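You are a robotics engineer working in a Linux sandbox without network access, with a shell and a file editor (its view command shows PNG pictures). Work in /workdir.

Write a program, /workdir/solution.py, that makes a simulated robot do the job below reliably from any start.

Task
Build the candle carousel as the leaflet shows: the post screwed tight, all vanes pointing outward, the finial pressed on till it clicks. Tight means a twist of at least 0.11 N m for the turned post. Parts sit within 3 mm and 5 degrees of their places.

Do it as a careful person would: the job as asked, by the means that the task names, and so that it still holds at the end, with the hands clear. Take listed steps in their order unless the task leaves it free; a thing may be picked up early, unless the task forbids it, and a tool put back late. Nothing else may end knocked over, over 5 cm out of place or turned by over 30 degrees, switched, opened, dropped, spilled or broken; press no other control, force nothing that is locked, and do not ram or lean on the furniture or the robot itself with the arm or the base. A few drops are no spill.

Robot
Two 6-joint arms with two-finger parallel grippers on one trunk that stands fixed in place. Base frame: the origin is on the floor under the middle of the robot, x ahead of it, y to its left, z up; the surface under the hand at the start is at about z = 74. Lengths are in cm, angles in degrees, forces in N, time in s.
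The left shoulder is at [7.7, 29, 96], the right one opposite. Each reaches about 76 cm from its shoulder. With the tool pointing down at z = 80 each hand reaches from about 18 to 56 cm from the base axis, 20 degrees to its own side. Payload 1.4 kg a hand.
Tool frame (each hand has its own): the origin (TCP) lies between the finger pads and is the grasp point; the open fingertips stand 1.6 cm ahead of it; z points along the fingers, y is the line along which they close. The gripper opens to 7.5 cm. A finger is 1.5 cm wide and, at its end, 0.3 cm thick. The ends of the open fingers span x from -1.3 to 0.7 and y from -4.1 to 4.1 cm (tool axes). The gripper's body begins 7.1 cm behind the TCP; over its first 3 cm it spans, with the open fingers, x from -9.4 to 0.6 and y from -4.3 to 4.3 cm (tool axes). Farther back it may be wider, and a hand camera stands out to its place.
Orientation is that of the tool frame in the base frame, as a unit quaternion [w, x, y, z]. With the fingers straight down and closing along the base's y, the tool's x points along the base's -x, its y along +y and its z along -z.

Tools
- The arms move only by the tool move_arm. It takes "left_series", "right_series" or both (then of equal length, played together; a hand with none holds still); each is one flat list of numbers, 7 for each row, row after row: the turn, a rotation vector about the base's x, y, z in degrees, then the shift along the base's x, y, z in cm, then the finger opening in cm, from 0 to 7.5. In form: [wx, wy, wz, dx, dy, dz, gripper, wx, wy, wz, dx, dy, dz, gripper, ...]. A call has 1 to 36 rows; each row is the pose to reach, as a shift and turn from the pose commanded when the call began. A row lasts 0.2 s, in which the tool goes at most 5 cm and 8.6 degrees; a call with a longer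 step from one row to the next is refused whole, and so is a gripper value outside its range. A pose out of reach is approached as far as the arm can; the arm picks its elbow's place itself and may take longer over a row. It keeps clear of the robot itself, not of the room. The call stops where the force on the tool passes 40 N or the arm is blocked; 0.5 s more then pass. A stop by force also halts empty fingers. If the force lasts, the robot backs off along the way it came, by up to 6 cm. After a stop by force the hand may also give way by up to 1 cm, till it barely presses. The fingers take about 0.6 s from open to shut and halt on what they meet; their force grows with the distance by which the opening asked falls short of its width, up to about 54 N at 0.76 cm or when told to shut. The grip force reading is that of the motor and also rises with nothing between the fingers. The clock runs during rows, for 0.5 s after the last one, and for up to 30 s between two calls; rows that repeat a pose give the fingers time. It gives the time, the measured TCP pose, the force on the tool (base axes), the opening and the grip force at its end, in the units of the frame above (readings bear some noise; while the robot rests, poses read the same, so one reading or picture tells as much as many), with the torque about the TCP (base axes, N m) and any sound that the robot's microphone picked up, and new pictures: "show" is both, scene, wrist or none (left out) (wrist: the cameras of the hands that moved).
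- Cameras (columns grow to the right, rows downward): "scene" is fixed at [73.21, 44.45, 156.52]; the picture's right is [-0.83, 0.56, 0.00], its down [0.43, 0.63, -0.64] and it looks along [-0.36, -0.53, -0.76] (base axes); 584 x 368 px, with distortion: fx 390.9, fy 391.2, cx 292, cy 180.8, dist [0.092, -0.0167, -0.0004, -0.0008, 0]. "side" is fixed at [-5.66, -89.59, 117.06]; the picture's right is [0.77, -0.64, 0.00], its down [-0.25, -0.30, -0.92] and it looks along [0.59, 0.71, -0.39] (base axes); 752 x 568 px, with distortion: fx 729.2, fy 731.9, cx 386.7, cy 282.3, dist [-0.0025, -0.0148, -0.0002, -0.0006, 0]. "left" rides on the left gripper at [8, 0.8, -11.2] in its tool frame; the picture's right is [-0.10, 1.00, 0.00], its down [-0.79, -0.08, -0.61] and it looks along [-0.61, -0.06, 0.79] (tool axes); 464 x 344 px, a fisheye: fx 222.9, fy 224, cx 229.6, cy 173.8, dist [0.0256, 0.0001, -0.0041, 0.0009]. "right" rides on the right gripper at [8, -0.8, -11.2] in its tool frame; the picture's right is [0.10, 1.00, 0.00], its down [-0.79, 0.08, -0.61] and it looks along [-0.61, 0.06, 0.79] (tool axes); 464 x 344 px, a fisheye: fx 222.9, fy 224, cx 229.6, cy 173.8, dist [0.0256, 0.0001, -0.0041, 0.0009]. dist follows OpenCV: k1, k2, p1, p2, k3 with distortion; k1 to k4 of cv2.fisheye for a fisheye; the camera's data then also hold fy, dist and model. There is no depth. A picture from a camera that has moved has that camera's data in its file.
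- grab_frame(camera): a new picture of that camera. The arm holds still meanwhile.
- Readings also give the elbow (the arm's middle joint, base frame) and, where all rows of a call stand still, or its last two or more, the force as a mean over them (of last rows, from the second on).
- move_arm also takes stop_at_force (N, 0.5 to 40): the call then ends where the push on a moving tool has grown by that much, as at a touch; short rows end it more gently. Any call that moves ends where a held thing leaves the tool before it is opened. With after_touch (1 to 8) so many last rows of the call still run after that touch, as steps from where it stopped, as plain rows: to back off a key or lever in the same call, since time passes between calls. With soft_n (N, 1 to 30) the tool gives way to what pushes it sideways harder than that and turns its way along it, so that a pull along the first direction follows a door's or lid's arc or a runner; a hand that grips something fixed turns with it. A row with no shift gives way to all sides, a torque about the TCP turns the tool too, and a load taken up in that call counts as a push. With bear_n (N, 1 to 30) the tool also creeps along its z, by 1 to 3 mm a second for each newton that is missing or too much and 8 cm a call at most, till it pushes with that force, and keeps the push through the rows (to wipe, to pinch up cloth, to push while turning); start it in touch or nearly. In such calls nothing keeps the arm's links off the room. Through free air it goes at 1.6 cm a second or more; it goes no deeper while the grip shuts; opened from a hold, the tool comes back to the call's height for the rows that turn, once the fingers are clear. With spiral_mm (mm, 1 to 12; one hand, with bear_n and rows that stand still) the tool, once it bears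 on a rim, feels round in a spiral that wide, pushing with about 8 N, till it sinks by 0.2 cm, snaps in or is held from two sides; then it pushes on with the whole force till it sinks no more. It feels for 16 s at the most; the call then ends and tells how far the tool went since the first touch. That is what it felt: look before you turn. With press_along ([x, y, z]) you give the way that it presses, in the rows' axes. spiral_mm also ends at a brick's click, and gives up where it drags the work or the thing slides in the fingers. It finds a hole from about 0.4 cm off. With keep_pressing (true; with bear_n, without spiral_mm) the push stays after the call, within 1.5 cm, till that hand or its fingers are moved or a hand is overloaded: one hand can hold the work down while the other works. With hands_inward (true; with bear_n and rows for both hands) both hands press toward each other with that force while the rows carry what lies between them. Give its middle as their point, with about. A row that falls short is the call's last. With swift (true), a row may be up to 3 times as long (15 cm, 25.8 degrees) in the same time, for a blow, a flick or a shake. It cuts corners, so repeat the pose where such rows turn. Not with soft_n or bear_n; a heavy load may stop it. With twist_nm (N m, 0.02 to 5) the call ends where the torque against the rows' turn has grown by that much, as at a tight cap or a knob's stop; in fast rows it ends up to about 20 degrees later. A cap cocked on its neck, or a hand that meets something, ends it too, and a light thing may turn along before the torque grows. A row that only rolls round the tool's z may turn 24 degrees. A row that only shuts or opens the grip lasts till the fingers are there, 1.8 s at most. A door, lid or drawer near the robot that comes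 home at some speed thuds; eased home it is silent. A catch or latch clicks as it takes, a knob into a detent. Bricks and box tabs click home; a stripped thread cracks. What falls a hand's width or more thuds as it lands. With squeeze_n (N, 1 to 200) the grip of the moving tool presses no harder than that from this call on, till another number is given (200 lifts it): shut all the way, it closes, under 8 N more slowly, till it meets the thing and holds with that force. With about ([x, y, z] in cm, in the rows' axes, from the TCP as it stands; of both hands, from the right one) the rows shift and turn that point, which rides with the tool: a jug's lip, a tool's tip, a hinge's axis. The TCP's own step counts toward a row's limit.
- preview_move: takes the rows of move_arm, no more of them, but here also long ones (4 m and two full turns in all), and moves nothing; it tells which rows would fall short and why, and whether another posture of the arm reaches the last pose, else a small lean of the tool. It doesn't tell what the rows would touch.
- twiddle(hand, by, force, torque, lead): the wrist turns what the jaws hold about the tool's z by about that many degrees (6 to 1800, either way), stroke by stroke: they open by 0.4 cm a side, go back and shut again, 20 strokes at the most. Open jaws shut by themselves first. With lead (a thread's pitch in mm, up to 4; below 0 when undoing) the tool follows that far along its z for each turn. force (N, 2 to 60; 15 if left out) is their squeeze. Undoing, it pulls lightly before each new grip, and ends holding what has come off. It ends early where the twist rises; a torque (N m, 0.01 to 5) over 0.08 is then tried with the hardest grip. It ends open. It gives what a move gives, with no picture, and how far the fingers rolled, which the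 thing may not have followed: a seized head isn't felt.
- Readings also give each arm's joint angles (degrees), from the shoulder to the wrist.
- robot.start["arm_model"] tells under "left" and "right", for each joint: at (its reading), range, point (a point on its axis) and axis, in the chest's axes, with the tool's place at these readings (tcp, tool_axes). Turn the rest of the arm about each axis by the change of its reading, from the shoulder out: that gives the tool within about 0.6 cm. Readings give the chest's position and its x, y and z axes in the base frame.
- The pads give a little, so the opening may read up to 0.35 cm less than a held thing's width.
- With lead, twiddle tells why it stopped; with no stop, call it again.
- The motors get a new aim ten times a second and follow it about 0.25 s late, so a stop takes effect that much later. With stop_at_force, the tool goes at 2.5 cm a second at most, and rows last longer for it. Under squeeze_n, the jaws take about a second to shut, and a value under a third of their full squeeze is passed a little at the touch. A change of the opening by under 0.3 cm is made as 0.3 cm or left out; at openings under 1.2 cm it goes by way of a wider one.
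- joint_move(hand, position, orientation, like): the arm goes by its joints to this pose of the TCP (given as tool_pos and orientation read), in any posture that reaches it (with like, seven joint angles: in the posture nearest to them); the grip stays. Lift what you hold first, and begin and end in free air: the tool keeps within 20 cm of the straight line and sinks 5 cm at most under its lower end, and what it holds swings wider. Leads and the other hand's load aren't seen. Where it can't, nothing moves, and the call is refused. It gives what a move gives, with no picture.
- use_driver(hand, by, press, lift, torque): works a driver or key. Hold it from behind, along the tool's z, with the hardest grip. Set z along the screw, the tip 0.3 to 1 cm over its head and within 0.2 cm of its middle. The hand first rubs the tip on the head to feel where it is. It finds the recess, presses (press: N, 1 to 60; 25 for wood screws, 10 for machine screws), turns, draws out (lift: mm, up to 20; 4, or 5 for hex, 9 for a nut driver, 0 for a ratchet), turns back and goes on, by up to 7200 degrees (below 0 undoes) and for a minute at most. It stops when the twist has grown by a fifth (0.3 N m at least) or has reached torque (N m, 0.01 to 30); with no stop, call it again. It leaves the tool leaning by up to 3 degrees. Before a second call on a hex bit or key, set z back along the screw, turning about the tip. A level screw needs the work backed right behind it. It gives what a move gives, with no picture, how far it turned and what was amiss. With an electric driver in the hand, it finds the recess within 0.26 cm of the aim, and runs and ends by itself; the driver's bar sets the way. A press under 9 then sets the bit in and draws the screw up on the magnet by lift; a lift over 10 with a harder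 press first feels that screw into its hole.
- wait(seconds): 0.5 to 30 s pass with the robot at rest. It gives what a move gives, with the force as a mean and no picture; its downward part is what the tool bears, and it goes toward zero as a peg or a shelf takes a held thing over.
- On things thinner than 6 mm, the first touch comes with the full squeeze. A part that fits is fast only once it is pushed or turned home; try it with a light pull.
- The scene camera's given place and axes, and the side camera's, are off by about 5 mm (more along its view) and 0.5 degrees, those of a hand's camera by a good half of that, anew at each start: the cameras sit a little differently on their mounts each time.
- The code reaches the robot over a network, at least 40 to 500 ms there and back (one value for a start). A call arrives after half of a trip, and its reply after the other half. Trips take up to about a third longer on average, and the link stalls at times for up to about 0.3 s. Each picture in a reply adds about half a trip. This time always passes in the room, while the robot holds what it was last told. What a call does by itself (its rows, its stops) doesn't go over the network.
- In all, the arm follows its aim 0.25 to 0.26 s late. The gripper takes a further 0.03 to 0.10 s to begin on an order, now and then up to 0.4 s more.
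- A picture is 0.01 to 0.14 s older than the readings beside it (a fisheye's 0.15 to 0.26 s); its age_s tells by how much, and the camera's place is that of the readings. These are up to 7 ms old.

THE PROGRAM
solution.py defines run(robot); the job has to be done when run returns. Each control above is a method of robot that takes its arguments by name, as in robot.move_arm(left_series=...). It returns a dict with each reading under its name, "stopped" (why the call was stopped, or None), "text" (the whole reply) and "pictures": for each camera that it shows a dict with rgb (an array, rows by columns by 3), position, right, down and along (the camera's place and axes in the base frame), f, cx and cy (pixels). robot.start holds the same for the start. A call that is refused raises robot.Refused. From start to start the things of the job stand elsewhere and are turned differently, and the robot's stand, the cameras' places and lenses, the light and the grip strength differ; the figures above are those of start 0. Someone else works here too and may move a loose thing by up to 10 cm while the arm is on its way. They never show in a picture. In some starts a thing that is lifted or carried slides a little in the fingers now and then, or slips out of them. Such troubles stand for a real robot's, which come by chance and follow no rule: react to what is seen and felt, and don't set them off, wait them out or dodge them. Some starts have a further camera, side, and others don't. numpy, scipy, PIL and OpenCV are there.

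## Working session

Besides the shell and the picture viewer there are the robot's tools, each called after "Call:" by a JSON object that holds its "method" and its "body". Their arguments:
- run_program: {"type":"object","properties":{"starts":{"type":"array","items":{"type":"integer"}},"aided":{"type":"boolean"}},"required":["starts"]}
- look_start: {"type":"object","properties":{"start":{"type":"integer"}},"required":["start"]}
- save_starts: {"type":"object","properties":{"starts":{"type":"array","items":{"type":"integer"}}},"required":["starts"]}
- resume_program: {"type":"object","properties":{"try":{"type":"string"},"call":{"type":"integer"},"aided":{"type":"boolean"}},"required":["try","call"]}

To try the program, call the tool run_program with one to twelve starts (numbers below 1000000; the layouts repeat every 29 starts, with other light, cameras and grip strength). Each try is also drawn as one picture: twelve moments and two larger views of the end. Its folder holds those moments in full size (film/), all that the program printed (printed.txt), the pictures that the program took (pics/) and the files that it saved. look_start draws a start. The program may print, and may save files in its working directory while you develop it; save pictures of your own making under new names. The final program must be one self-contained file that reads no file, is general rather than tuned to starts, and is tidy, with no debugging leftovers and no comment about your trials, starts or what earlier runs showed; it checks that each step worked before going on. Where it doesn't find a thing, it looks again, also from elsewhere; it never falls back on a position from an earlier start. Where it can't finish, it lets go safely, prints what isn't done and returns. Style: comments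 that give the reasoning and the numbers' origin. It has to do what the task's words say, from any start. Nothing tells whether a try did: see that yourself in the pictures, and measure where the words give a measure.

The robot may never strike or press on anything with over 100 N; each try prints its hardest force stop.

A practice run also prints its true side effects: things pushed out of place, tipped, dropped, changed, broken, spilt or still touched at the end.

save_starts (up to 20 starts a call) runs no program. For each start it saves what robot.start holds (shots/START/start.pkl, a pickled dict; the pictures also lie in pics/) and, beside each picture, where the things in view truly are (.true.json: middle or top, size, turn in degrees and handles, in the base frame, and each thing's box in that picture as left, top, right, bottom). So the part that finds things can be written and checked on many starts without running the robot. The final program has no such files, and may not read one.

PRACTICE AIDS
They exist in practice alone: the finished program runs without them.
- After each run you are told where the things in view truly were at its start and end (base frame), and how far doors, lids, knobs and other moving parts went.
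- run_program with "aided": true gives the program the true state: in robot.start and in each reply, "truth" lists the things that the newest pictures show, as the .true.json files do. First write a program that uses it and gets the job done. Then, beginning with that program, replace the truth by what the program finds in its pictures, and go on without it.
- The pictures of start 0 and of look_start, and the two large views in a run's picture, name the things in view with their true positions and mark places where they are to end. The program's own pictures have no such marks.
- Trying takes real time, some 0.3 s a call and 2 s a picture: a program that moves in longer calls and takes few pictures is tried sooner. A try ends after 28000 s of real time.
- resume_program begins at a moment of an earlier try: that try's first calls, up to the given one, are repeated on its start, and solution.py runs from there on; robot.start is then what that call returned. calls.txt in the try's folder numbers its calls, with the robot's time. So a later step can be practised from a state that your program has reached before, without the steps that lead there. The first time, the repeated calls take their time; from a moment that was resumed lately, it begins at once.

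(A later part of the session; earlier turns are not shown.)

```bash
cd /workdir && ./build.sh full && cat dev/full.py && cat dev/common.py && cat src/80_hands.py
```

```text
def run(robot):
    robot = Tap(robot); trace.robot = robot
    finish(Job(robot))


import pickle, time, sys, os
np.set_printoptions(precision=2, suppress=True, linewidth=170)
class Tap:
    def __init__(s, robot): s.r, s.start, s.n, s.Refused, s.log, s.truth = robot, robot.start, 0, robot.Refused, [], robot.start.get('truth')
    def __getattr__(s, k):
        f = getattr(s.r, k)
        def g(**kw):
            r = f(**kw); s.n += 1; s.truth = r.get('truth') or s.truth
            s.log.append((s.n, k, kw, {a: b for a, b in r.items() if a not in ('pictures', 'truth')}))
            return r
        return g
class Pk(pickle.Pickler):
    def persistent_id(s, o):
        if isinstance(o, Tap): return 'robot'
        if isinstance(o, Shape): return 'S' + [k for k, v in SHAPES.items() if v is o][0]
        if isinstance(o, type) and o.__name__ in ('Arm', 'View', 'Thing', 'Bench', 'Solids', 'Survey', 'Job', 'Hands', 'Fitter', 'Cell', 'Grasps') : return 'C' + o.__name__
class Un(pickle.Unpickler):
    robot = None
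    def persistent_load(s, k): return s.robot if k == 'robot' else SHAPES[k[1:]] if k[0] == 'S' else globals()[k[1:]]
def dump(o, fn):
    with open(fn, 'wb') as f: Pk(f).dump(o)
def undump(fn, robot=None):
    u = Un(open(fn, 'rb')); u.robot = robot; return u.load()
def overlay(view, things, z=2, col=(0, 255, 0)):
    im = cv2.resize(view.image, None, fx=z, fy=z, interpolation=cv2.INTER_CUBIC); im = (255 * (im / 255.) ** .8).astype(np.uint8)
    scene = Solids.join(t.solids() for t in things)
    for t in things:
        for p in view.outline(t, scene)[1]: cv2.circle(im, (int((p[0] + .5) * z * 16 - 8), int((p[1] + .5) * z * 16 - 8)), 14, col, -1, cv2.LINE_AA, 4)
    return im
def sheet(ims, cols, fn='/workdir/v/a.png'):
    ims = list(ims)
    while len(ims) % cols: ims.append(ims[0] * 0)
    cv2.imwrite(fn, np.vstack([np.hstack(ims[j:j + cols]) for j in range(0, len(ims), cols)])[..., ::-1])
def crop(view, t, things, cm=3.5, size=300, draw=True, point=None):
    P = moved(inverse(view.pose), (t.middle if point is None else point)[None]); u, v = view.project(P)[0]; h = cm * view.focal[0] / norm(P[0]); z = size / (2 * h)
    M = np.array([[z, 0, size / 2 - z * u], [0, z, size / 2 - z * v]]); im = cv2.warpAffine(view.image, M, (size, size), flags=cv2.INTER_CUBIC)
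    im = (255 * (im / 255.) ** .75).astype(np.uint8); scene = Solids.join(o.solids() for o in things)
    for o in (things if draw == 'all' else [t] if draw else []):
        for p in view.outline(o, scene)[1]:
            q = M @ np.r_[p, 1]
            if 0 <= q[0] < size and 0 <= q[1] < size: cv2.circle(im, (int(q[0] * 16), int(q[1] * 16)), 18, (0, 255, 0), -1, cv2.LINE_AA, 4)
    return im

T0 = time.time()
class Trace:
    robot = None; f = None
    def __call__(s, *a):
        line = ' '.join(str(x) for x in a).replace('array', '').replace('np.float64', '')
        if s.robot is None: return print(line)
        s.f = s.f or open('trace.txt', 'w')
        s.f.write(f'[{s.robot.n} {time.time() - T0:.0f}s] {line}\n'); s.f.flush()
trace = Trace()
View.fix = np.eye(4)

def save(c, name):
    c.calls = c.robot.n; c.log = c.robot.log; dump(c, name + '.pkl'); trace('SAVED', name, c.calls)
def resume(robot, fn):
    robot = Tap(robot); trace.robot = robot; c = undump('/workdir/runs/' + fn + '.pkl', robot); robot.n = c.calls; c.note(robot.start); return c
def said(r, *skip):
    known = ('time', 'left_', 'right_', 'chest', 'left joints', 'right joints', 'taken', 'stops so far')
    return ' | '.join(l for l in r['text'].split('\n') if not l.startswith(known) and 'truth' not in l[:8])[:400]
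SHOTS = []; DUMP = False
def shot(c, t, cm=3.0, point=None):
    for v in c.views: SHOTS.append(crop(v, t, c.things(), cm, 260, 'all', point))
    os.makedirs('shots', exist_ok=True); sheet(SHOTS[-len(c.views):], len(c.views), 'shots/%d.jpg' % c.robot.n); del SHOTS[:]
    if DUMP:
        r = c.robot; log = getattr(c, 'log', None); c.log = None; os.makedirs('m', exist_ok=True); dump(c, 'm/%d.pkl' % r.n); c.log = log
Arm.strain = np.zeros(6)
Thing.host = Thing.seat = None
def probe(c,part,host,seats,entry,tip,pushes,deeper=0.,dip=.5):
    arm=c.fetch(part,host.pose@seats,entry+1.3); save(c,'got')
    seat,eyes=c.present(arm,host,seats,entry,tip)
    def state(tag,r):
        trace(tag,numbers(inverse(host.pose@seat)@part.pose),r[arm.name+'_ft_force'],arm.gap,said(r))
    at=lambda h: host.pose@seat@shift(z=h)@inverse(part.in_hand)
    for attempt in range(4):
        r=c.glide(arm,at(entry-dip),0.15,learn=False); state('dip',r)
        c.expect(eyes,{t:t.doubt/4 for t in [part]+host.line()},(5,3,2,2)); state('seen',r); shot(c,part,3,moved(part.pose,tip[None])[0])
        if (inverse(host.pose@seat)@part.pose)[2,3]<entry-.2: break
        c.glide(arm,at(entry+.3),0.2); c.line_up(arm,eyes,host,seat,entry+.25,tip)
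    else: raise Failed('no entry')
    for push in pushes:
        if np.hypot(*(inverse(host.pose@seat)@part.pose)[:2,3])>.5: raise Failed('slipped')
        r=c.glide(arm,at(-deeper if not push else min(0,(inverse(host.pose@seat)@part.pose)[2,3])),0.15,learn=False,push=push); state(push,r)
    r=c.glide(arm,arm.pose,learn=False); state('relax',r)
    c.let_go(arm,GRASPS[part.kind].opening[arm.grasp])
    c.expect(eyes,{part:LYING/3,**{t:t.doubt/4 for t in host.line()}},(5,3,2,2)); state('seen',r); shot(c,part,3,moved(part.pose,tip[None])[0])
    part.host,part.seat=host,inverse(host.pose)@part.pose
    return seat
Thing.anchor = None
def upgrade(c):
    for a in c.arms:
        if a.lead[1,1]>1.0: a.lead=np.array([-FRICTION,FRICTION])
    for t in c.parts:
        if t.kind=='taper' and t.host is None and t.in_hand is None:
            S=c.bench.pose@TAPER_RACK_SEATS; t.pose=t.anchor=S[np.argmin(norm(S[:,:3,3]-t.pose[:3,3]))]
        if t.host and t.anchor is None and t.kind!='hub':
            if t.kind=='socket': t.seat=frame(t.seat[:3,0],UP,(BASE_HOLES@shift(z=-DISH))[np.argmin(norm(BASE_HOLES[:,:3,3]-t.seat[:3,3])),:3,3])
            t.anchor=t.seat
    carry_along(c.parts)
Arm.trail = np.zeros((0, 6))
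Arm.grasp_spoilt = Arm.adrift = False; Cell.clicked = False
import traceback
def save_step(c):
    save_step.k = getattr(save_step, 'k', 0) + 1
    v = c.views; c.views = v[-2:]; c.calls = c.robot.n; c.log = []; dump(c, 's%d.pkl' % c.calls); c.views = v
    trace('STEP', c.calls, 'cpu %.0f' % time.process_time(), 'fitted', sum(t.host is not None for t in c.parts))
def trace_failure(c, e):
    trace('FAILURE', repr(e), ' < '.join(f.name for f in traceback.extract_tb(e.__traceback__)[::-1]))
    if not isinstance(e, Failed): trace(traceback.format_exc())
    c.calls = c.robot.n; c.log = c.robot.log[-60:]; v = getattr(c, 'views', []); c.views = v[-6:]; dump(c, 'f%d.pkl' % c.calls); c.views = v
def finish(c):
    try:
        failure = c.work(); c.stand_clear(); trace('END', failure, 'cpu %.0f' % time.process_time()); print('END', failure, 'calls', c.robot.n, 'cpu %.0f' % time.process_time())
    except Exception as e:
        trace_failure(c, e); print('CRASH', traceback.format_exc()[-600:])
    c.log = c.robot.log; c.views = c.views[-6:]; dump(c, 'end.pkl')
    if c.robot.truth:
        import json; json.dump(c.robot.grab_frame(camera='scene').get('truth'), open('truth.json', 'w'))
Thing.leaflet = None; Thing.furniture = Bench.furniture
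Thing.height_of = Bench.height_of; Thing.leaflet = shift(42, -22)
Cell.tries = {}


# ---------------------------------------------------------------------------------------------
# Handling: choosing grasps, picking parts up and putting them down.
# ---------------------------------------------------------------------------------------------

BACK_OFF, LIFT = 3.5, 3.0       # cm from which a hand comes to a part, and a part to its place
ABSENT = 0.33                   # a thing that is there shows 0.6 to 0.9 of its edges; chance gives 0.2
EMPTY = 0.07                    # the fingers' gap with nothing between; a vane's blade reads 0.13
ANYWHERE = ()                   # in place of the poses in which to put a part down
HOP = 2.5                       # what speaks against putting a part down on the way (see rate)


def below(share, limit):
    return share is not None and share < limit


class Lost(Failed):
    """A part is not where it was thought to be."""

    def __init__(self, part):
        super().__init__(f"the {part.kind} is not where it was")
        self.part = part


class Blocked(Failed):
    """No hand can get at a part."""

    def __init__(self, part):
        super().__init__(f"no way was found to take the {part.kind}")
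        self.part = part


class Hands(Survey):
    site = None     # where the carousel is built

    # ----- planning -----

    def wheel(self):
        """The vanes in the hub. Plans for the next one leave them out, as they can be spun aside."""
        return [t for t in self.parts if t.kind == "vane" and t.host]

    def wheel_to_come(self, part):
        """The space that the vanes will fill by the time that this part is wanted."""
        clouds = [drum(11.8, 17.2, 19.8) + self.site] * (part.kind in ("vane", "finial"))
        return Solids.around(*clouds)

    def rate(self, arm, poses, grasps, which, scene, rise=LIFT, slew=0):
        """What speaks against holding a part at each of its poses (..., 4, 4) in each of the grasps:
        joints near their ends and little room. Infinite where the hand can't get there and away."""
        tools = slewed(poses[..., None, :, :] @ grasps.poses[which], slew)
        shape, tools = tools.shape[:-2], tools.reshape(-1, 4, 4)
        opening = np.broadcast_to(grasps.opening_for(which, slew), shape).ravel()
        cost, k = np.zeros(len(tools)), np.arange(len(tools))
        for up, back, least, weight in ((0, 0, 0.08, 0.1), (0, BACK_OFF, 0.4, 0.2), (rise, 0, 0.2, 0.2),
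                                        (rise / 2, 0, 0.08, 0.05), (0, BACK_OFF / 2, 0.08, 0.05)):
            joints = arm.solve(shift(z=up) @ tools[k] @ shift(z=-back))
            spare = spare_range(joints)
            k, joints, spare = k[spare > 0], joints[spare > 0], spare[spare > 0]
            room = self.room(arm, joints, scene, opening[k]) if len(k) else spare
            cost[k] += 0.9 / (spare + 2) + weight / np.maximum(room, least)
            k = k[room > least]
        # A hand that leans over to the other's side is in the way of that one's camera.
        out, across = np.full(len(tools), np.inf), -arm.side * (tools[:, 1, :3] @ [-4.4, 0, -12])
        out[k] = (cost + 0.04 * np.maximum(across + 3, 0))[k]
        return out.reshape(shape)

    def free_spots(self, part, scene, spacing):
        """Points on the bench top, and how much room there is round each. The edges are given a wide
        berth: what is nudged over one is gone for good."""
        points = self.bench_points(spacing, 0.0)
        local = moved(inverse(self.bench.pose), points)
        return points, np.min([scene.clearance(spheres(points + UP)[:, None], 12), local[:, 0] - 1.5,
                               BENCH_HALF_WIDTH - 4 - np.abs(local[:, 1]),
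                               norm(points - self.site) - (12 if part.kind != "base" else -np.inf)], 0)

    def rests(self, part, scene):
        """Poses in which the part could be put down, each in all the turns that look the same."""
        ways = [] if part.kind == "vane" else [ROUND]
        if part.kind in LIES:
            flips = turn(Z, [0] if part.kind == "vane" else [0, 180])
            ways += [yaw @ LIES[part.kind] @ flips for yaw in turn(Z, np.arange(0, 360, 20) + self.random.uniform(0, 20))]
        elif part.tilt > 45:
            ways += [yaw @ tipped @ ROUND for yaw in ROUND[::3] for tipped in TIPPED.get(part.kind, ())]
        points, free = self.free_spots(part, scene, 1.5)
        nearest, out = KDTree(points[:, :2]), []
        for way in ways:
            middle = moved(way[0], part.shape.middle[None])[0] * (1, 1, 0)
            off, k = nearest.query(points[:, None, :2] + (moved(way[0], part.shape.marks[:16]) - middle)[:, :2])
            slack = (free[k] - off).min(1) - 1.2
            for arm in self.arms:       # with room round it, and about 39 cm out, where the hand is most nimble
                worth = np.minimum(slack, 3) - np.abs(norm(points[:, :2] - (6, 30 * arm.side)) - 39) / 4
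                worth = np.where(slack > 0, worth + self.random.uniform(0, part.tries, len(points)), -np.inf)
                for _ in range(5 if way is ROUND else 3):
                    if worth.max() > -6:
                        spot = points[np.argmax(worth)]
                        out.append(shift(*(spot - middle)) @ way)
                        worth[norm(points - spot) < 8] = -np.inf
        if not out:
            raise Failed(f"there is no free spot for the {part.kind}")
        return out

    def neighbours(self, part, without=()):
        """The other loose parts. They are known less well than the racks, and a touch would move them."""
        return Solids.join(t.solids() for t in self.parts if t is not part and t not in without and not t.host)

    def picks(self, part, slew=0, without=(), more=()):
        """What speaks against each arm's taking the part, in each of its turns, in each grasp."""
        grasps, scene = GRASPS[part.kind], Solids.join([self.obstacles(but=[part] * (not slew) + list(without)), *more])
        poses, every = part.pose @ grasps.turns, slice(None)
        hands = carried(slewed(poses[:, None] @ grasps.poses, slew), hand_spheres(grasps.opening_for(every, slew)))
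        crowding = 1.5 * (1 - self.neighbours(part, without).clearance(hands, 1))
        return grasps.cost + crowding + [self.rate(arm, poses, grasps, every, scene, LIFT, slew) for arm in self.arms]

    def choose(self, part, seats, rise, clear_site=False):
        """How to go on with a loose part: how to take it (see pick), and where to put it down first
        (None if it can go straight to a seat)."""
        grasps, scene = GRASPS[part.kind], self.obstacles(but=[part])
        every, fitting = np.arange(len(grasps.cost)), np.flatnonzero(grasps.fits)
        if part.kind not in ("vane", "base", "hub") and part.tilt > 3:     # so that the pads can close level
            part.pose, part.anchor = frame(-UP, part.pose[:3, 2], part.pose[:3, 3]), None
        if part.anchor is None:     # far things are often seen a little too low
            part.pose = shift(z=max(-self.bench.height_of(part), 0)) @ part.pose
        picks = self.picks(part)
        finish = np.full((2, len(every)), np.inf)
        at_seat = self.obstacles(but=[part] + self.wheel()) if part.kind == "vane" else scene
        finish[:, fitting] = [self.rate(arm, seats, grasps, fitting, at_seat, rise).min(0) for arm in self.arms]
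        onward, spot = finish + (np.inf if clear_site else 0), np.full(finish.shape, -1)
        if (picks.min(1) + onward).min() > (HOP + 3 if part.kind != "base" else 99):
            rests = self.rests(part, scene)
            first = np.cumsum([0] + [len(r) for r in rests[:-1]])
            crowded = Solids.join([scene, self.neighbours(part).grown(0.7)]
                                  + [self.wheel_to_come(part)] * (clear_site or bool(self.wheel())))
            at = np.array([np.minimum.reduceat(self.rate(arm, np.concatenate(rests), grasps, every, crowded), first)
                           for arm in self.arms])
            later = finish if np.isfinite(finish).any() else np.where(grasps.fits, 0, np.inf)[None]
            for _ in range(3):      # the least still to come from each rest, over up to three more picks
                rest_cost = (at + grasps.cost + later[:, None]).min((0, 2)) + HOP
                via = at + rest_cost[:, None]
                later = np.minimum(later, via.min(1))
            spot = np.where(via.min(1) < onward, via.argmin(1), -1)
            onward = np.minimum(onward, via.min(1))
        # A far part that lies crosswise is taken askew, which only does for moving it.
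        askew = ((0,), (15, -15), (30, -30), (45, -45))[:1 if part.tilt < 20 or part.kind == "base" else 4]
        # If no grasp leads anywhere, even with its neighbours moved, it is let fall in the open.
        for anyhow, slews in product((False, True)[:1 + (part.tries > 0 and part.kind != "base")], askew):
            if slews[0]:
                onward, spot = via.min(1), via.argmin(1)
            total = np.array([self.picks(part, slew) if slew else picks for slew in slews]) + (0 if anyhow else onward[:, None])
            total += self.random.uniform(0, 1.5 * part.tries, total.shape)      # after a failure, try another way
            if np.isfinite(total.min()):
                s, a, k, g = np.unravel_index(np.argmin(total), total.shape)
                rest = ANYWHERE if anyhow else None if spot[a, g] < 0 else rests[spot[a, g]]
                return (self.arms[a], g, grasps.turns[k], slews[s]), rest
        raise Blocked(part)

    # ----- looking closely -----

    def match(self, views, doubts, reaches, guesses=()):
        """Fit the things in doubts, and the cameras, to the views. Returns for each thing how well the
        pictures bear it out, or None if they show too little of it."""
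        marks = [t for t in self.things() if t not in doubts and (t.in_hand is None or any(v.arm.held is t for v in views))
                 and min(norm(t.middle - v.pose[:3, 3]) for v in views) < 30 + t.shape.size]

        def state():
            return [(v, "slip", v.slip) for v in views] + [(t, name, getattr(t, name)) for t in self.parts
                                                           for name in ("pose", "seat", "in_hand", "anchor")]

        def fitted(start, doubts, reaches):
            for entry in start:
                setattr(*entry)
            adjust(views, doubts, self.things(), reaches, marks)
            scene = Solids.join(t.solids() for t in self.things())
            shares = {t: support(views, t, scene) for t in doubts}
            worth = sum(share * min(count, 60) for share, count in shares.values())
            return worth, {t: share if count > 12 else None for t, (share, count) in shares.items()}, state()

        before = state()
        worth, shares, after = fitted(before, doubts, reaches)
        worst = min(doubts, key=lambda t: 1 if shares[t] is None else shares[t])
        if below(shares[worst], 0.55):      # it may have spun, slid or been nudged beyond the fit's reach
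            fitted(before, doubts, ())
            loose = {**doubts, worst: worst.doubt}
            best = max((fitted(before + change, loose, (9, 6, 3, 2)) for change in worst.other_guesses() + list(guesses)),
                       key=lambda result: result[0], default=(0,))
            trace("guessed", worst.kind, round(shares[worst], 2), round(worth), round(best[0]))
            if best[0] > worth + 5:
                worth, shares, after = best
        fitted(after, doubts, ())
        return shares

    def look(self, arms, doubts, reaches=(7, 5, 3, 2), guesses=()):
        """Take a picture with each of these hands, match it, and correct the hand's place by it."""
        self.views = [self.snap(arm) for arm in arms]
        shares = self.match(self.views, doubts, reaches, guesses)
        for view in self.views:
            view.arm.fix = motion(numbers(view.pose @ inverse(view.model) @ view.fix))     # kept a true rotation
        return shares

    def expect(self, arms, doubts, reaches=(7, 5, 3, 2), guesses=()):
        """Look, and raise Lost for a thing that plainly isn't there."""
        before = {t: (t.pose, t.seat) for t in doubts}
        shares = self.look(arms, doubts, reaches, guesses)
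        trace("look", " ".join(f"{t.kind} {shares[t] and round(shares[t], 2)} {np.round(t.pose[:3, 3] - before[t][0][:3, 3], 2)}" for t in doubts))
        for t, share in shares.items():
            if below(share, ABSENT):
                shot(self, t, 6)
                t.pose, t.seat = before[t]
                carry_along(self.parts)
                raise Lost(t)
        return shares

    # ----- picking and placing -----

    def set_grip(self, arm, opening, **options):
        arm.grip = float(np.clip(opening, 0, 7.5))
        for _ in range(2):
            with suppress(Stopped):     # as when the pads slip off an edge; the opening will tell
                return self.send(arm, np.array([arm.aim] * 3), **options)

    def shut(self, arm, squeeze):
        """Under a set squeeze the jaws take a second, which is two such calls."""
        for _ in range(2):
            self.set_grip(arm, 0, squeeze_n=squeeze)

    def reach(self, arm, T, opening=None, but=()):
        """Bring the tool to a pose by a free way, with the other arm out of it."""
        arm.fix = np.eye(4)
        if opening is not None:
            arm.grip = arm.gap = opening
        goal = arm.solve(T)
        if spare_range(goal) < -3:
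            raise Failed(f"the {arm.name} arm can't reach that far")
        other = self.other(arm)
        if other.held is None and other.solids().clearance(arm.spheres(goal), 9) < 8:
            self.rest(other)
        if not self.travel(arm, goal, but):
            self.rest(other)
            if not self.travel(arm, goal, but):
                raise Failed(f"the {arm.name} arm has no free way")

    def retreat(self, arm, way):
        """Shift the tool by this, or by as much of it as the arm's range allows."""
        for share in (1, 0.75, 0.5, 0.25):
            if spare_range(arm.solve(shift(*share * way) @ arm.pose)) > -4:
                return self.glide(arm, shift(*share * way) @ arm.pose)

    def close_on(self, arm, tool, squeeze, width):
        """Shut the fingers at this tool pose. Tells whether they hold something of that width; the
        pads give by up to 0.35 cm under the hardest grip."""
        self.glide(arm, tool, 0.3)
        miss = self.trim(arm, tool, FINGERTIP * UP, (2, 2, 2, 0.13, 0.13, 0.11), 3)
        self.shut(arm, squeeze)
        trace("closed", round(miss, 1), arm.gap, numbers(inverse(tool) @ arm.pose))
        return arm.gap > EMPTY and (-0.4 if squeeze > 100 else -0.25) < arm.gap - width < 0.25

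    def pick(self, part, arm, grasp, twist, slew):
        grasps = GRASPS[part.kind]
        hold, opening = twist @ grasps.poses[grasp], grasps.opening_for(grasp, slew)
        planned = slewed(part.pose @ hold, slew)

        def tool():
            """It follows the part as that is seen better, but not so far that the plan no longer holds."""
            T = slewed(part.pose @ hold, slew)
            joints = arm.solve(T[None])
            if (spare_range(joints)[0] < -5 or norm(numbers(inverse(planned) @ T)[:3]) > 20
                    or self.room(arm, joints, self.obstacles(but=[part]), opening)[0] < -0.35):
                raise Failed(f"the {part.kind} lies otherwise than it seemed")
            return T

        trace("pick", part.kind, arm.name, grasp, slew, np.round(part.middle, 1), round(angle((part.pose @ hold)[:3, 2], -UP)))
        self.reach(arm, planned @ shift(z=-BACK_OFF), opening)
        self.expect([arm], {part: part.doubt / 2})
        self.glide(arm, tool() @ shift(z=-1.2))
        with suppress(Lost):        # in the hand's shade too little of it may show; the fingers will tell
            self.expect([arm], {part: part.doubt / 4}, (4, 3, 2))
        if not self.close_on(arm, tool(), grasps.squeeze, grasps.width[grasp]):
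            self.let_go(arm, max(opening, arm.gap + 1.5))
            raise Lost(part)
        # The pads square the part up and centre it; in their plane it stays where it lay.
        slid = numbers(inverse(arm.pose) @ slewed(part.pose @ hold, slew)) * (0, 1, 0, 1, 0, 1)
        arm.held, arm.grasp, arm.grasp_spoilt = part, grasp, False
        part.in_hand = part.anchor = motion(slid) @ inverse(hold)
        askew = [inverse(slewed(arm.pose, left)) @ arm.pose @ part.in_hand for left in np.linspace(0, slew, 1 + abs(slew) // 8)[1:]]
        self.retreat(arm, LIFT * UP)
        self.expect([arm], {part: CARRIED}, guesses=[[(part, "in_hand", T), (part, "anchor", T)] for T in askew])

    def let_go(self, arm, opening):
        """Open and draw back along the fingers."""
        if arm.held is not None:
            arm.held.in_hand = arm.held.anchor = None
            arm.held = None
        self.set_grip(arm, opening)
        self.retreat(arm, -BACK_OFF * arm.pose[:3, 2])

    def best_of(self, arm, poses, rise):
        """That one of the held part's possible poses which suits the arm best, as it now holds it."""
        part, grasps = arm.held, GRASPS[arm.held.kind]
        as_held = Grasps([(inverse(part.in_hand), grasps.width[arm.grasp], grasps.slack[arm.grasp], 0, True)], 0)
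        scene = self.obstacles(but=[part])
        cost = self.rate(arm, poses, as_held, [0], scene, rise)[:, 0]
        if not np.isfinite(cost.min()):     # it sits a little otherwise than planned
            joints = arm.solve(poses @ as_held.poses[0])
            cost = np.where(spare_range(joints) > -3, 0, np.inf)
            cost[cost == 0] = -self.room(arm, joints[cost == 0], scene, as_held.opening[0])
            if cost.min() > 0.15:
                raise Failed(f"the {part.kind} can't be brought to its place as it is held")
        return int(np.argmin(cost))

    def landing(self, arm, poses):
        """The best of these poses on the bench, and how far over it the part must be let go for the
        fingers to keep clear."""
        for drop in (0, 0.35):
            with suppress(Failed):
                return poses[self.best_of(arm, shift(z=drop) @ poses, LIFT)], drop
        return poses[self.best_of(arm, shift(z=0.8) @ poses, LIFT)], 0.8

    def anywhere(self, arm):
        """Poses to get rid of the held part: as it would lie or stand, or else as it is held, to topple as it will."""
        part, scene = arm.held, self.obstacles(but=[arm.held])
        with suppress(Failed):
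            poses = np.concatenate(self.rests(part, scene))
            self.landing(arm, poses)
            return poses
        lowest = min(moved(part.pose, part.shape.points)[:, 2].min(), carried(arm.pose, hand_spheres(arm.gap))[:, 2].min())
        spots, free = self.free_spots(part, scene, 4.0)
        spots = spots[free > min(part.shape.size + 4, free.max() - 1)]
        return (shift(*spots.T)[:, None] @ ROUND @ shift(*-part.middle[:2], -lowest) @ part.pose).reshape(-1, 4, 4)

    def put_down(self, arm, poses=ANYWHERE):
        part = arm.held
        if poses is ANYWHERE:
            arm.grasp_spoilt, poses = True, self.anywhere(arm)
        pose, drop = self.landing(arm, poses)
        trace("put", part.kind, np.round(pose[:3, 3], 1), round(angle(pose[:3, 2], UP)), drop)
        self.reach(arm, shift(z=LIFT) @ pose @ inverse(part.in_hand))
        try:
            self.expect([arm], {part: CARRIED})
        except Lost:
            if not arm.grasp_spoilt:
                raise
            drop = 0.8      # however it sits between the fingers, it has to be got rid of
        self.glide(arm, shift(z=drop + 0.7) @ pose @ inverse(part.in_hand))
        self.glide(arm, shift(z=drop - 0.25) @ pose @ inverse(part.in_hand), 0.25, learn=False)
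        trace("down", numbers(inverse(pose) @ part.pose))
        self.glide(arm, arm.pose, learn=False)      # or the hand would plunge as it opens
        yaw = numbers(part.pose @ inverse(pose))[2]
        part.pose = shift(*(part.pose - pose)[:2, 3]) @ shift(*pose[:3, 3]) @ turn(Z, yaw) @ shift(*-pose[:3, 3]) @ pose
        self.let_go(arm, max(GRASPS[part.kind].opening[arm.grasp], arm.gap + 1.1))
        self.expect([arm], {part: STANDING * (1 if part.tilt < 1 else (30, 30, 1, 1, 1, 5))}, (12, 7, 4, 2))

    def move_aside(self, part, seats):
        """Put a part down at a free spot, from which it is easy to take it to one of the seats."""
        self.current = part
        take, rest = self.choose(part, seats, LIFT, clear_site=True)
        self.pick(part, *take)
        self.put_down(take[0], rest)

    def fetch(self, part, seats, rise, make_ready=None):
        """Get the part into a hand in a grasp that can take it to one of the seats. Returns the arm.
        make_ready(arm, grasp) is called while both hands are still free."""
        for arm in self.arms:
            if arm.held is part:
                return arm
            if arm.held is not None:
                self.put_down(arm)
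        for _ in range(5):
            take, rest = self.choose(part, seats, rise)
            if rest is None and make_ready:
                make_ready(*take[:2])
            self.pick(part, *take)
            if rest is None:
                return take[0]
            self.put_down(take[0], rest)
        raise Failed(f"the {part.kind} could not be turned the right way")
```

```bash
cd /workdir && cat src/90_job.py
```

```text
# ---------------------------------------------------------------------------------------------
# The job, in the leaflet's order.
# ---------------------------------------------------------------------------------------------

ORDER = ("post", "socket", "taper", "hub", "vane", "finial")


class Job(Fitter):
    base_set = post_tight = holes_known = checked = False
    unsure = False      # whether what is built has to be looked over before going on
    current = None      # the part in work
    blocked = None      # a part that no hand could get at

    def choose_site(self):
        """Between the racks, where both hands reach and one can stand upright over the post."""
        points = moved(self.bench.pose, box(np.arange(7, 22, 0.5), np.arange(-12, 12, 0.5), (0,)))
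        points = points[self.bench.solids().clearance(spheres(points + UP)[:, None], 15) > 10.3]
        near, far = np.sort(cdist(points[:, :2], [(6, 30), (6, -30)])).T
        overhang = np.maximum(10.5 - moved(inverse(self.bench.pose), points)[:, 0], 0)
        cost = np.maximum(near - 42, 0) + 0.15 * np.abs(far - 44) + 0.3 * overhang + np.maximum(33 - points[:, 0], 0)
        self.site = points[np.argmin(cost)]

    def seats_at_site(self, kind):
        """The poses in which a part of this kind may come to sit, before the base is there."""
        hub = BASE_TOP + POST_SHOULDER
        seat = {"base": shift(), "post": shift(z=BASE_TOP), "socket": BASE_HOLES @ shift(z=-DISH),
                "taper": BASE_HOLES @ shift(z=CUP_FLOOR - DISH), "hub": shift(z=hub), "vane": shift(z=hub) @ HUB_HOLES,
                "finial": shift(z=hub + HUB_BOSS)}[kind]
        return shift(*self.site) @ (seat[..., None, :, :] @ ROUND).reshape(-1, 4, 4)

    def set_base(self):
        """Clear the site, and bring the base there by its stud."""
        self.current, seats = self.the("base"), self.seats_at_site("base")
        in_the_way = [t for t in self.parts if t.kind != "base" and norm((moved(t.pose, t.shape.marks) - self.site)[:, :2]).min() < 12]
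        if in_the_way and self.current.in_hand is None:
            part = min(in_the_way, key=lambda t: (t.tries, -t.middle[2]))
            return self.move_aside(part, self.seats_at_site(part.kind))
        self.put_down(self.fetch(self.current, seats, LIFT), seats)
        self.base_set = True

    def find_holes(self):
        """The base may have turned along as the post came tight."""
        base = self.the("base")
        points, known = moved(base.pose, circle(BASE_HOLES[0, :2, 3] @ unit([1, 1]), BASE_TOP + 0.1, 12)), np.zeros((12, 3, 3))
        eyes = [arm for arm in self.arms if self.viewpoint(arm, points, known, (16, 26), self.the("post").solids())]
        if not eyes:
            raise Failed("no view of the base's holes")
        self.look(eyes, {base: STANDING})
        turn_to_holes(self.views, base)
        self.expect(eyes, {base: STANDING / 2})
        self.holes_known = True

    def places(self, kind, turns=ROUND):
        """The free places for a part of this kind, each as a host and a seat in that."""
        host, height = {"post": ("base", BASE_TOP + THREAD), "socket": ("base", -DISH), "taper": ("socket", CUP_FLOOR),
                        "hub": ("post", POST_SHOULDER), "vane": ("hub", 0), "finial": ("hub", HUB_BOSS)}[kind]
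        hosts = [t for t in self.built() if t.kind == host]
        if kind in ("socket", "vane"):
            holes = [(t, hole) for t in hosts for hole in self.free_holes(t)]
        else:
            holes = [(t, np.eye(4)) for t in hosts if not any(p.host is t and p.kind == kind for p in self.parts)]
        return [(t, hole @ shift(z=height) @ turned) for t, hole in holes for turned in turns[:1 if kind == "vane" else None]]

    def fit(self, part):
        self.current, rise = part, ENTRY[part.kind] + HOVER

        def poses():
            return np.array([host.pose @ seat for host, seat in self.places(part.kind)])

        if part.kind == "vane":
            arm = self.fetch(part, self.the("hub").pose @ ROUND @ HUB_HOLES[0], rise, self.spin_for)
        else:
            arm = self.fetch(part, poses(), rise)
        host, seat = self.places(part.kind)[self.best_of(arm, poses(), rise)]
        self.clicked = False
        self.enter(arm, host, seat)
        for push in (9, 15) * (part.kind == "finial"):
            if not self.clicked:
                self.sink(arm, host, seat, push)
        self.leave(arm, host, seat)

    def tighten(self, post):
        self.current, post.anchor = post, None
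        self.screw(post)
        if post.seat[2, 3] > BASE_TOP + 0.8 * THREAD:
            raise Failed("the post is stiff before it is down")
        post.seat = post.anchor = shift(z=BASE_TOP)
        carry_along(self.parts)
        self.post_tight = True

    def hemmed_in(self):
        """The loose parts that would be hard to get at under the vanes."""
        near = [t for t in self.loose() if t.in_hand is None and t.tries < 3 and norm((t.middle - self.site)[:2]) < 32]
        return [t for t in near if self.picks(t, more=[self.wheel_to_come(t)]).min() > self.picks(t).min() + HOP]

    # ----- checking, and getting over mishaps -----

    def built(self):
        return [t for t in self.parts if t.line()[-1].kind == "base"]

    def turns(self):
        """Guesses at the turn of the base and hub: their holes on dark spots, which leaves 4 or 6 ways."""
        guesses = []
        for thing in (t for t in self.built() if t.kind in ("base", "hub")):
            probe = Thing(thing.kind, thing.pose)
            turn_to_holes(self.views, probe)
            name, pose = ("seat", inverse(thing.host.pose) @ probe.pose) if thing.host else ("pose", probe.pose)
            guesses += [[(thing, name, pose @ turn(Z, yaw))] for yaw in range(0, 360, 60 if thing.host else 90)]
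        return guesses

    def find_base(self):
        """The base has been moved; what is fitted to it has gone along."""
        base = self.the("base")
        was = base.pose
        base.pose = shift(z=-TABLE) @ was       # out of the way of the search
        carry_along(self.parts)
        self.parts.remove(base)
        try:
            self.recover(was[:3, 3])
            was = self.the("base").pose
            self.parts.remove(self.the("base"))
        finally:
            base.pose = was
            self.parts.append(base)
            carry_along(self.parts)
        if self.the("post").host:
            self.site = base.pose[:3, 3]
        self.base_set &= norm(base.pose[:3, 3] - self.site) < 2 and base.tilt < 1

    def find_seated(self):
        """A part that is missing may sit in its place after all."""
        for kind in ORDER:
            for host, seat in self.places(kind, ROUND[:1]) * (kind in self.missing()):
                part = Thing(kind, host.pose @ seat)
                share = settle(self.views, part, self.things())
                trace("seated?", kind, round(share, 2), numbers(inverse(host.pose @ seat) @ part.pose))
                if share > 0.5 and norm((part.pose - host.pose @ seat)[:3, 3]) < 0.4 and kind in self.missing():
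                    part.host, part.seat = host, inverse(host.pose) @ part.pose
                    self.parts.append(part)

    def inspect(self):
        """Look what is built over from all sides. A part that isn't seen in its place counts as loose
        again, if it is found elsewhere."""
        for _ in range(2):
            built, self.views = self.built(), []
            points = np.vstack([moved(t.pose, spread(t.shape.halo, 12 if t.kind == "base" else 3)) for t in built])
            self.sweep(points, np.zeros((len(points), 3, 3)), 3, (18, 30))
            if not self.views:
                raise Failed("no view of the carousel")
            for _ in range(2):
                shares = self.match(self.views, {t: t.doubt for t in built}, (9, 6, 4, 3, 2), self.turns())
            trace("inspect", [(t.kind, shares[t] and round(shares[t], 2)) for t in built])
            if not below(shares[self.the("base")], 0.45):
                break
            self.find_base()
        gone = [t for t in built if any(below(shares[h], ABSENT) for h in t.line()
                                        if h.kind != "base" and not (h.kind == "post" and self.post_tight))]
        self.parts = [t for t in self.parts if t not in gone]
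        self.find_seated()
        for hub in self.parts:      # a bare hub looks much the same however it has spun
            if hub.kind == "hub" and hub.host and not self.wheel():
                turn_to_holes(self.views, hub)
                hub.seat = inverse(hub.host.pose) @ hub.pose
        with suppress(Failed):
            self.recover(self.the("base").middle if gone else self.last_seen)
        for thing in gone:
            if thing.kind in self.missing() and thing.host in self.parts + gone:
                self.parts.append(thing)
        self.unsure = False

    def forget(self, part):
        """A part isn't where it was thought to be."""
        if part.host or part.kind == "base":
            self.unsure = True
        elif part in self.parts:
            self.parts.remove(part)
            self.last_seen, self.tries[part.kind] = part.middle, part.tries

    def regroup(self, failure):
        """Get the hands out of what they were doing, and note what has to be found again."""
        part, lost = self.current, failure.part if isinstance(failure, Lost) else None
        self.current = None
        if part is not None:
            part.tries += 1
        if lost is not None and lost.in_hand is None:
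            self.forget(lost)
        self.holes_known &= any(t.kind == "socket" and t.host for t in self.parts)
        self.unsure |= self.base_set and any(norm((a.pose[:3, 3] - self.site)[:2]) < 13 for a in self.arms)
        for arm in self.arms:
            held = arm.held
            if held is not None:
                self.shut(arm, GRASPS[held.kind].squeeze)
                if arm.gap < EMPTY:
                    held.in_hand = held.anchor = arm.held = None
                    if held.kind == "base":
                        held.pose = frame(held.pose[:3, 0], UP, np.r_[held.pose[:2, 3], TABLE])
                    self.forget(held)
                elif held is lost or held.tries % 2 == 0 or not self.base_set or not GRASPS[held.kind].fits[arm.grasp]:
                    arm.grasp_spoilt = held.kind != "base"
            with suppress(Failed):
                if arm.held is not None:
                    self.retreat(arm, LIFT * UP)
                elif arm.grip == 0 or self.obstacles(arm).clearance(carried(arm.pose, hand_spheres(arm.gap))) < 0.8:
                    self.let_go(arm, arm.gap + 1.2 * (arm.grip == 0))
        if isinstance(failure, Blocked):
            self.blocked = failure.part

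    def unblock(self, part):
        """If loose parts close by keep the hands from a part, move away the one that does so most."""
        points = spheres(moved(part.pose, part.shape.marks))
        near = sorted((t for t in self.loose() if t is not part and t.solids().clearance(points, 15) < 14),
                      key=lambda t: t.solids().clearance(points, 15) + 3 * t.tries)

        def ways(without):
            return sum(np.isfinite(self.picks(part, slew, without)).sum() for slew in (0, 30, -30)[:1 if part.tilt < 20 else 3])

        if near and ways(near) > ways([]):
            neighbour = max(near[:4], key=lambda t: ways([t]) / (1 + 9 * t.tries))
            self.move_aside(neighbour, self.seats_at_site(neighbour.kind))

    # ----- the whole -----

    def loose(self):
        return [t for kind in ORDER for t in self.parts if t.kind == kind and not t.host]

    def step(self):
        """Do the next thing that isn't done. Tells whether there was one."""
        self.current, loose = None, self.loose()
        spoilt = [arm for arm in self.arms if arm.held is not None and arm.grasp_spoilt]
        adrift = [arm for arm in self.arms if arm.adrift]
        if adrift:      # the joint move was refused where it stood
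            with suppress(Failed):
                self.rest(adrift[0])
            self.renew_aim(adrift[0])
            if adrift[0].adrift:
                raise Failed(f"the {adrift[0].name} arm's commanded pose is unknown")
        elif self.site is None:
            self.survey()
            self.choose_site()
        elif self.unsure and self.the("base").in_hand is None:
            self.inspect()
        elif self.missing():
            self.unsure = self.base_set     # should it not be found on the bench, it may be on the carousel
            self.recover(self.last_seen)
            self.unsure = False
        elif spoilt:
            self.current = spoilt[0].held
            self.put_down(spoilt[0])
        elif self.blocked:
            part, self.blocked = self.blocked, None
            self.unblock(part)
        elif not self.base_set:
            self.set_base()
        elif self.the("post").host and not self.post_tight:
            self.tighten(self.the("post"))
        elif self.post_tight and not self.holes_known:
            self.find_holes()
        elif loose and loose[0].kind == "vane" and not self.wheel() and (hemmed_in := self.hemmed_in()):
            self.move_aside(hemmed_in[0], self.seats_at_site(hemmed_in[0].kind))
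        elif loose:     # of its kind: one in a hand or on the carousel, else the least troublesome, else the topmost
            self.fit(min((t for t in loose if t.kind == loose[0].kind), key=lambda t: (
                t.in_hand is None, t.tries - 2 * (norm((t.middle - self.site)[:2]) < 10), -t.middle[2])))
        elif not self.clicked:
            self.current = self.the("finial")
            self.press(self.current)
        elif not self.checked:
            self.inspect()
            self.checked = not self.loose()
        else:
            return False
        return True

    def work(self):
        """Go through the steps. Returns None when all is done, else the failure that ended it."""
        failure, failures = None, []
        while len(failures) < 40 and failures[-8:].count(str(failure)) < 7:
            try:
                if failure:
                    self.regroup(failure)
                while self.step():
                    save_step(self)
                return None
            except Exception as error:      # whatever it was, the way on is to look again
                failure = error
                failures.append(str(error))
                print("Setback:", error)
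                trace_failure(self, error)
        return failure

    def stand_clear(self):
        """Put down whatever is held, and take both hands away."""
        with suppress(Exception):
            self.regroup(None)
        for arm in self.arms:
            if arm.held is not None and arm.held.kind != "base":
                with suppress(Exception):
                    self.put_down(arm)
            if arm.held is not None:
                with suppress(Exception):
                    self.glide(arm, shift(z=TABLE - moved(arm.held.pose, arm.held.shape.points)[:, 2].min()) @ arm.pose)
                with suppress(Exception):
                    self.let_go(arm, arm.gap + 1.5)
        for arm in self.arms * 2:       # twice, as one may be in the other's way
            with suppress(Exception):
                self.rest(arm)


def run(robot):
    job = Job(robot)
    failure = job.work()
    job.stand_clear()
    if failure is None:
        return print("The carousel is built.")
    undone = [t.kind for t in job.loose()] + job.missing()
    undone += ["screwing the post tight"] * (not job.post_tight) + ["the finial's click"] * (not job.clicked)
    print(f"Gave up because {failure}. Not done: {', '.join(undone) or 'the last check'}.")
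```

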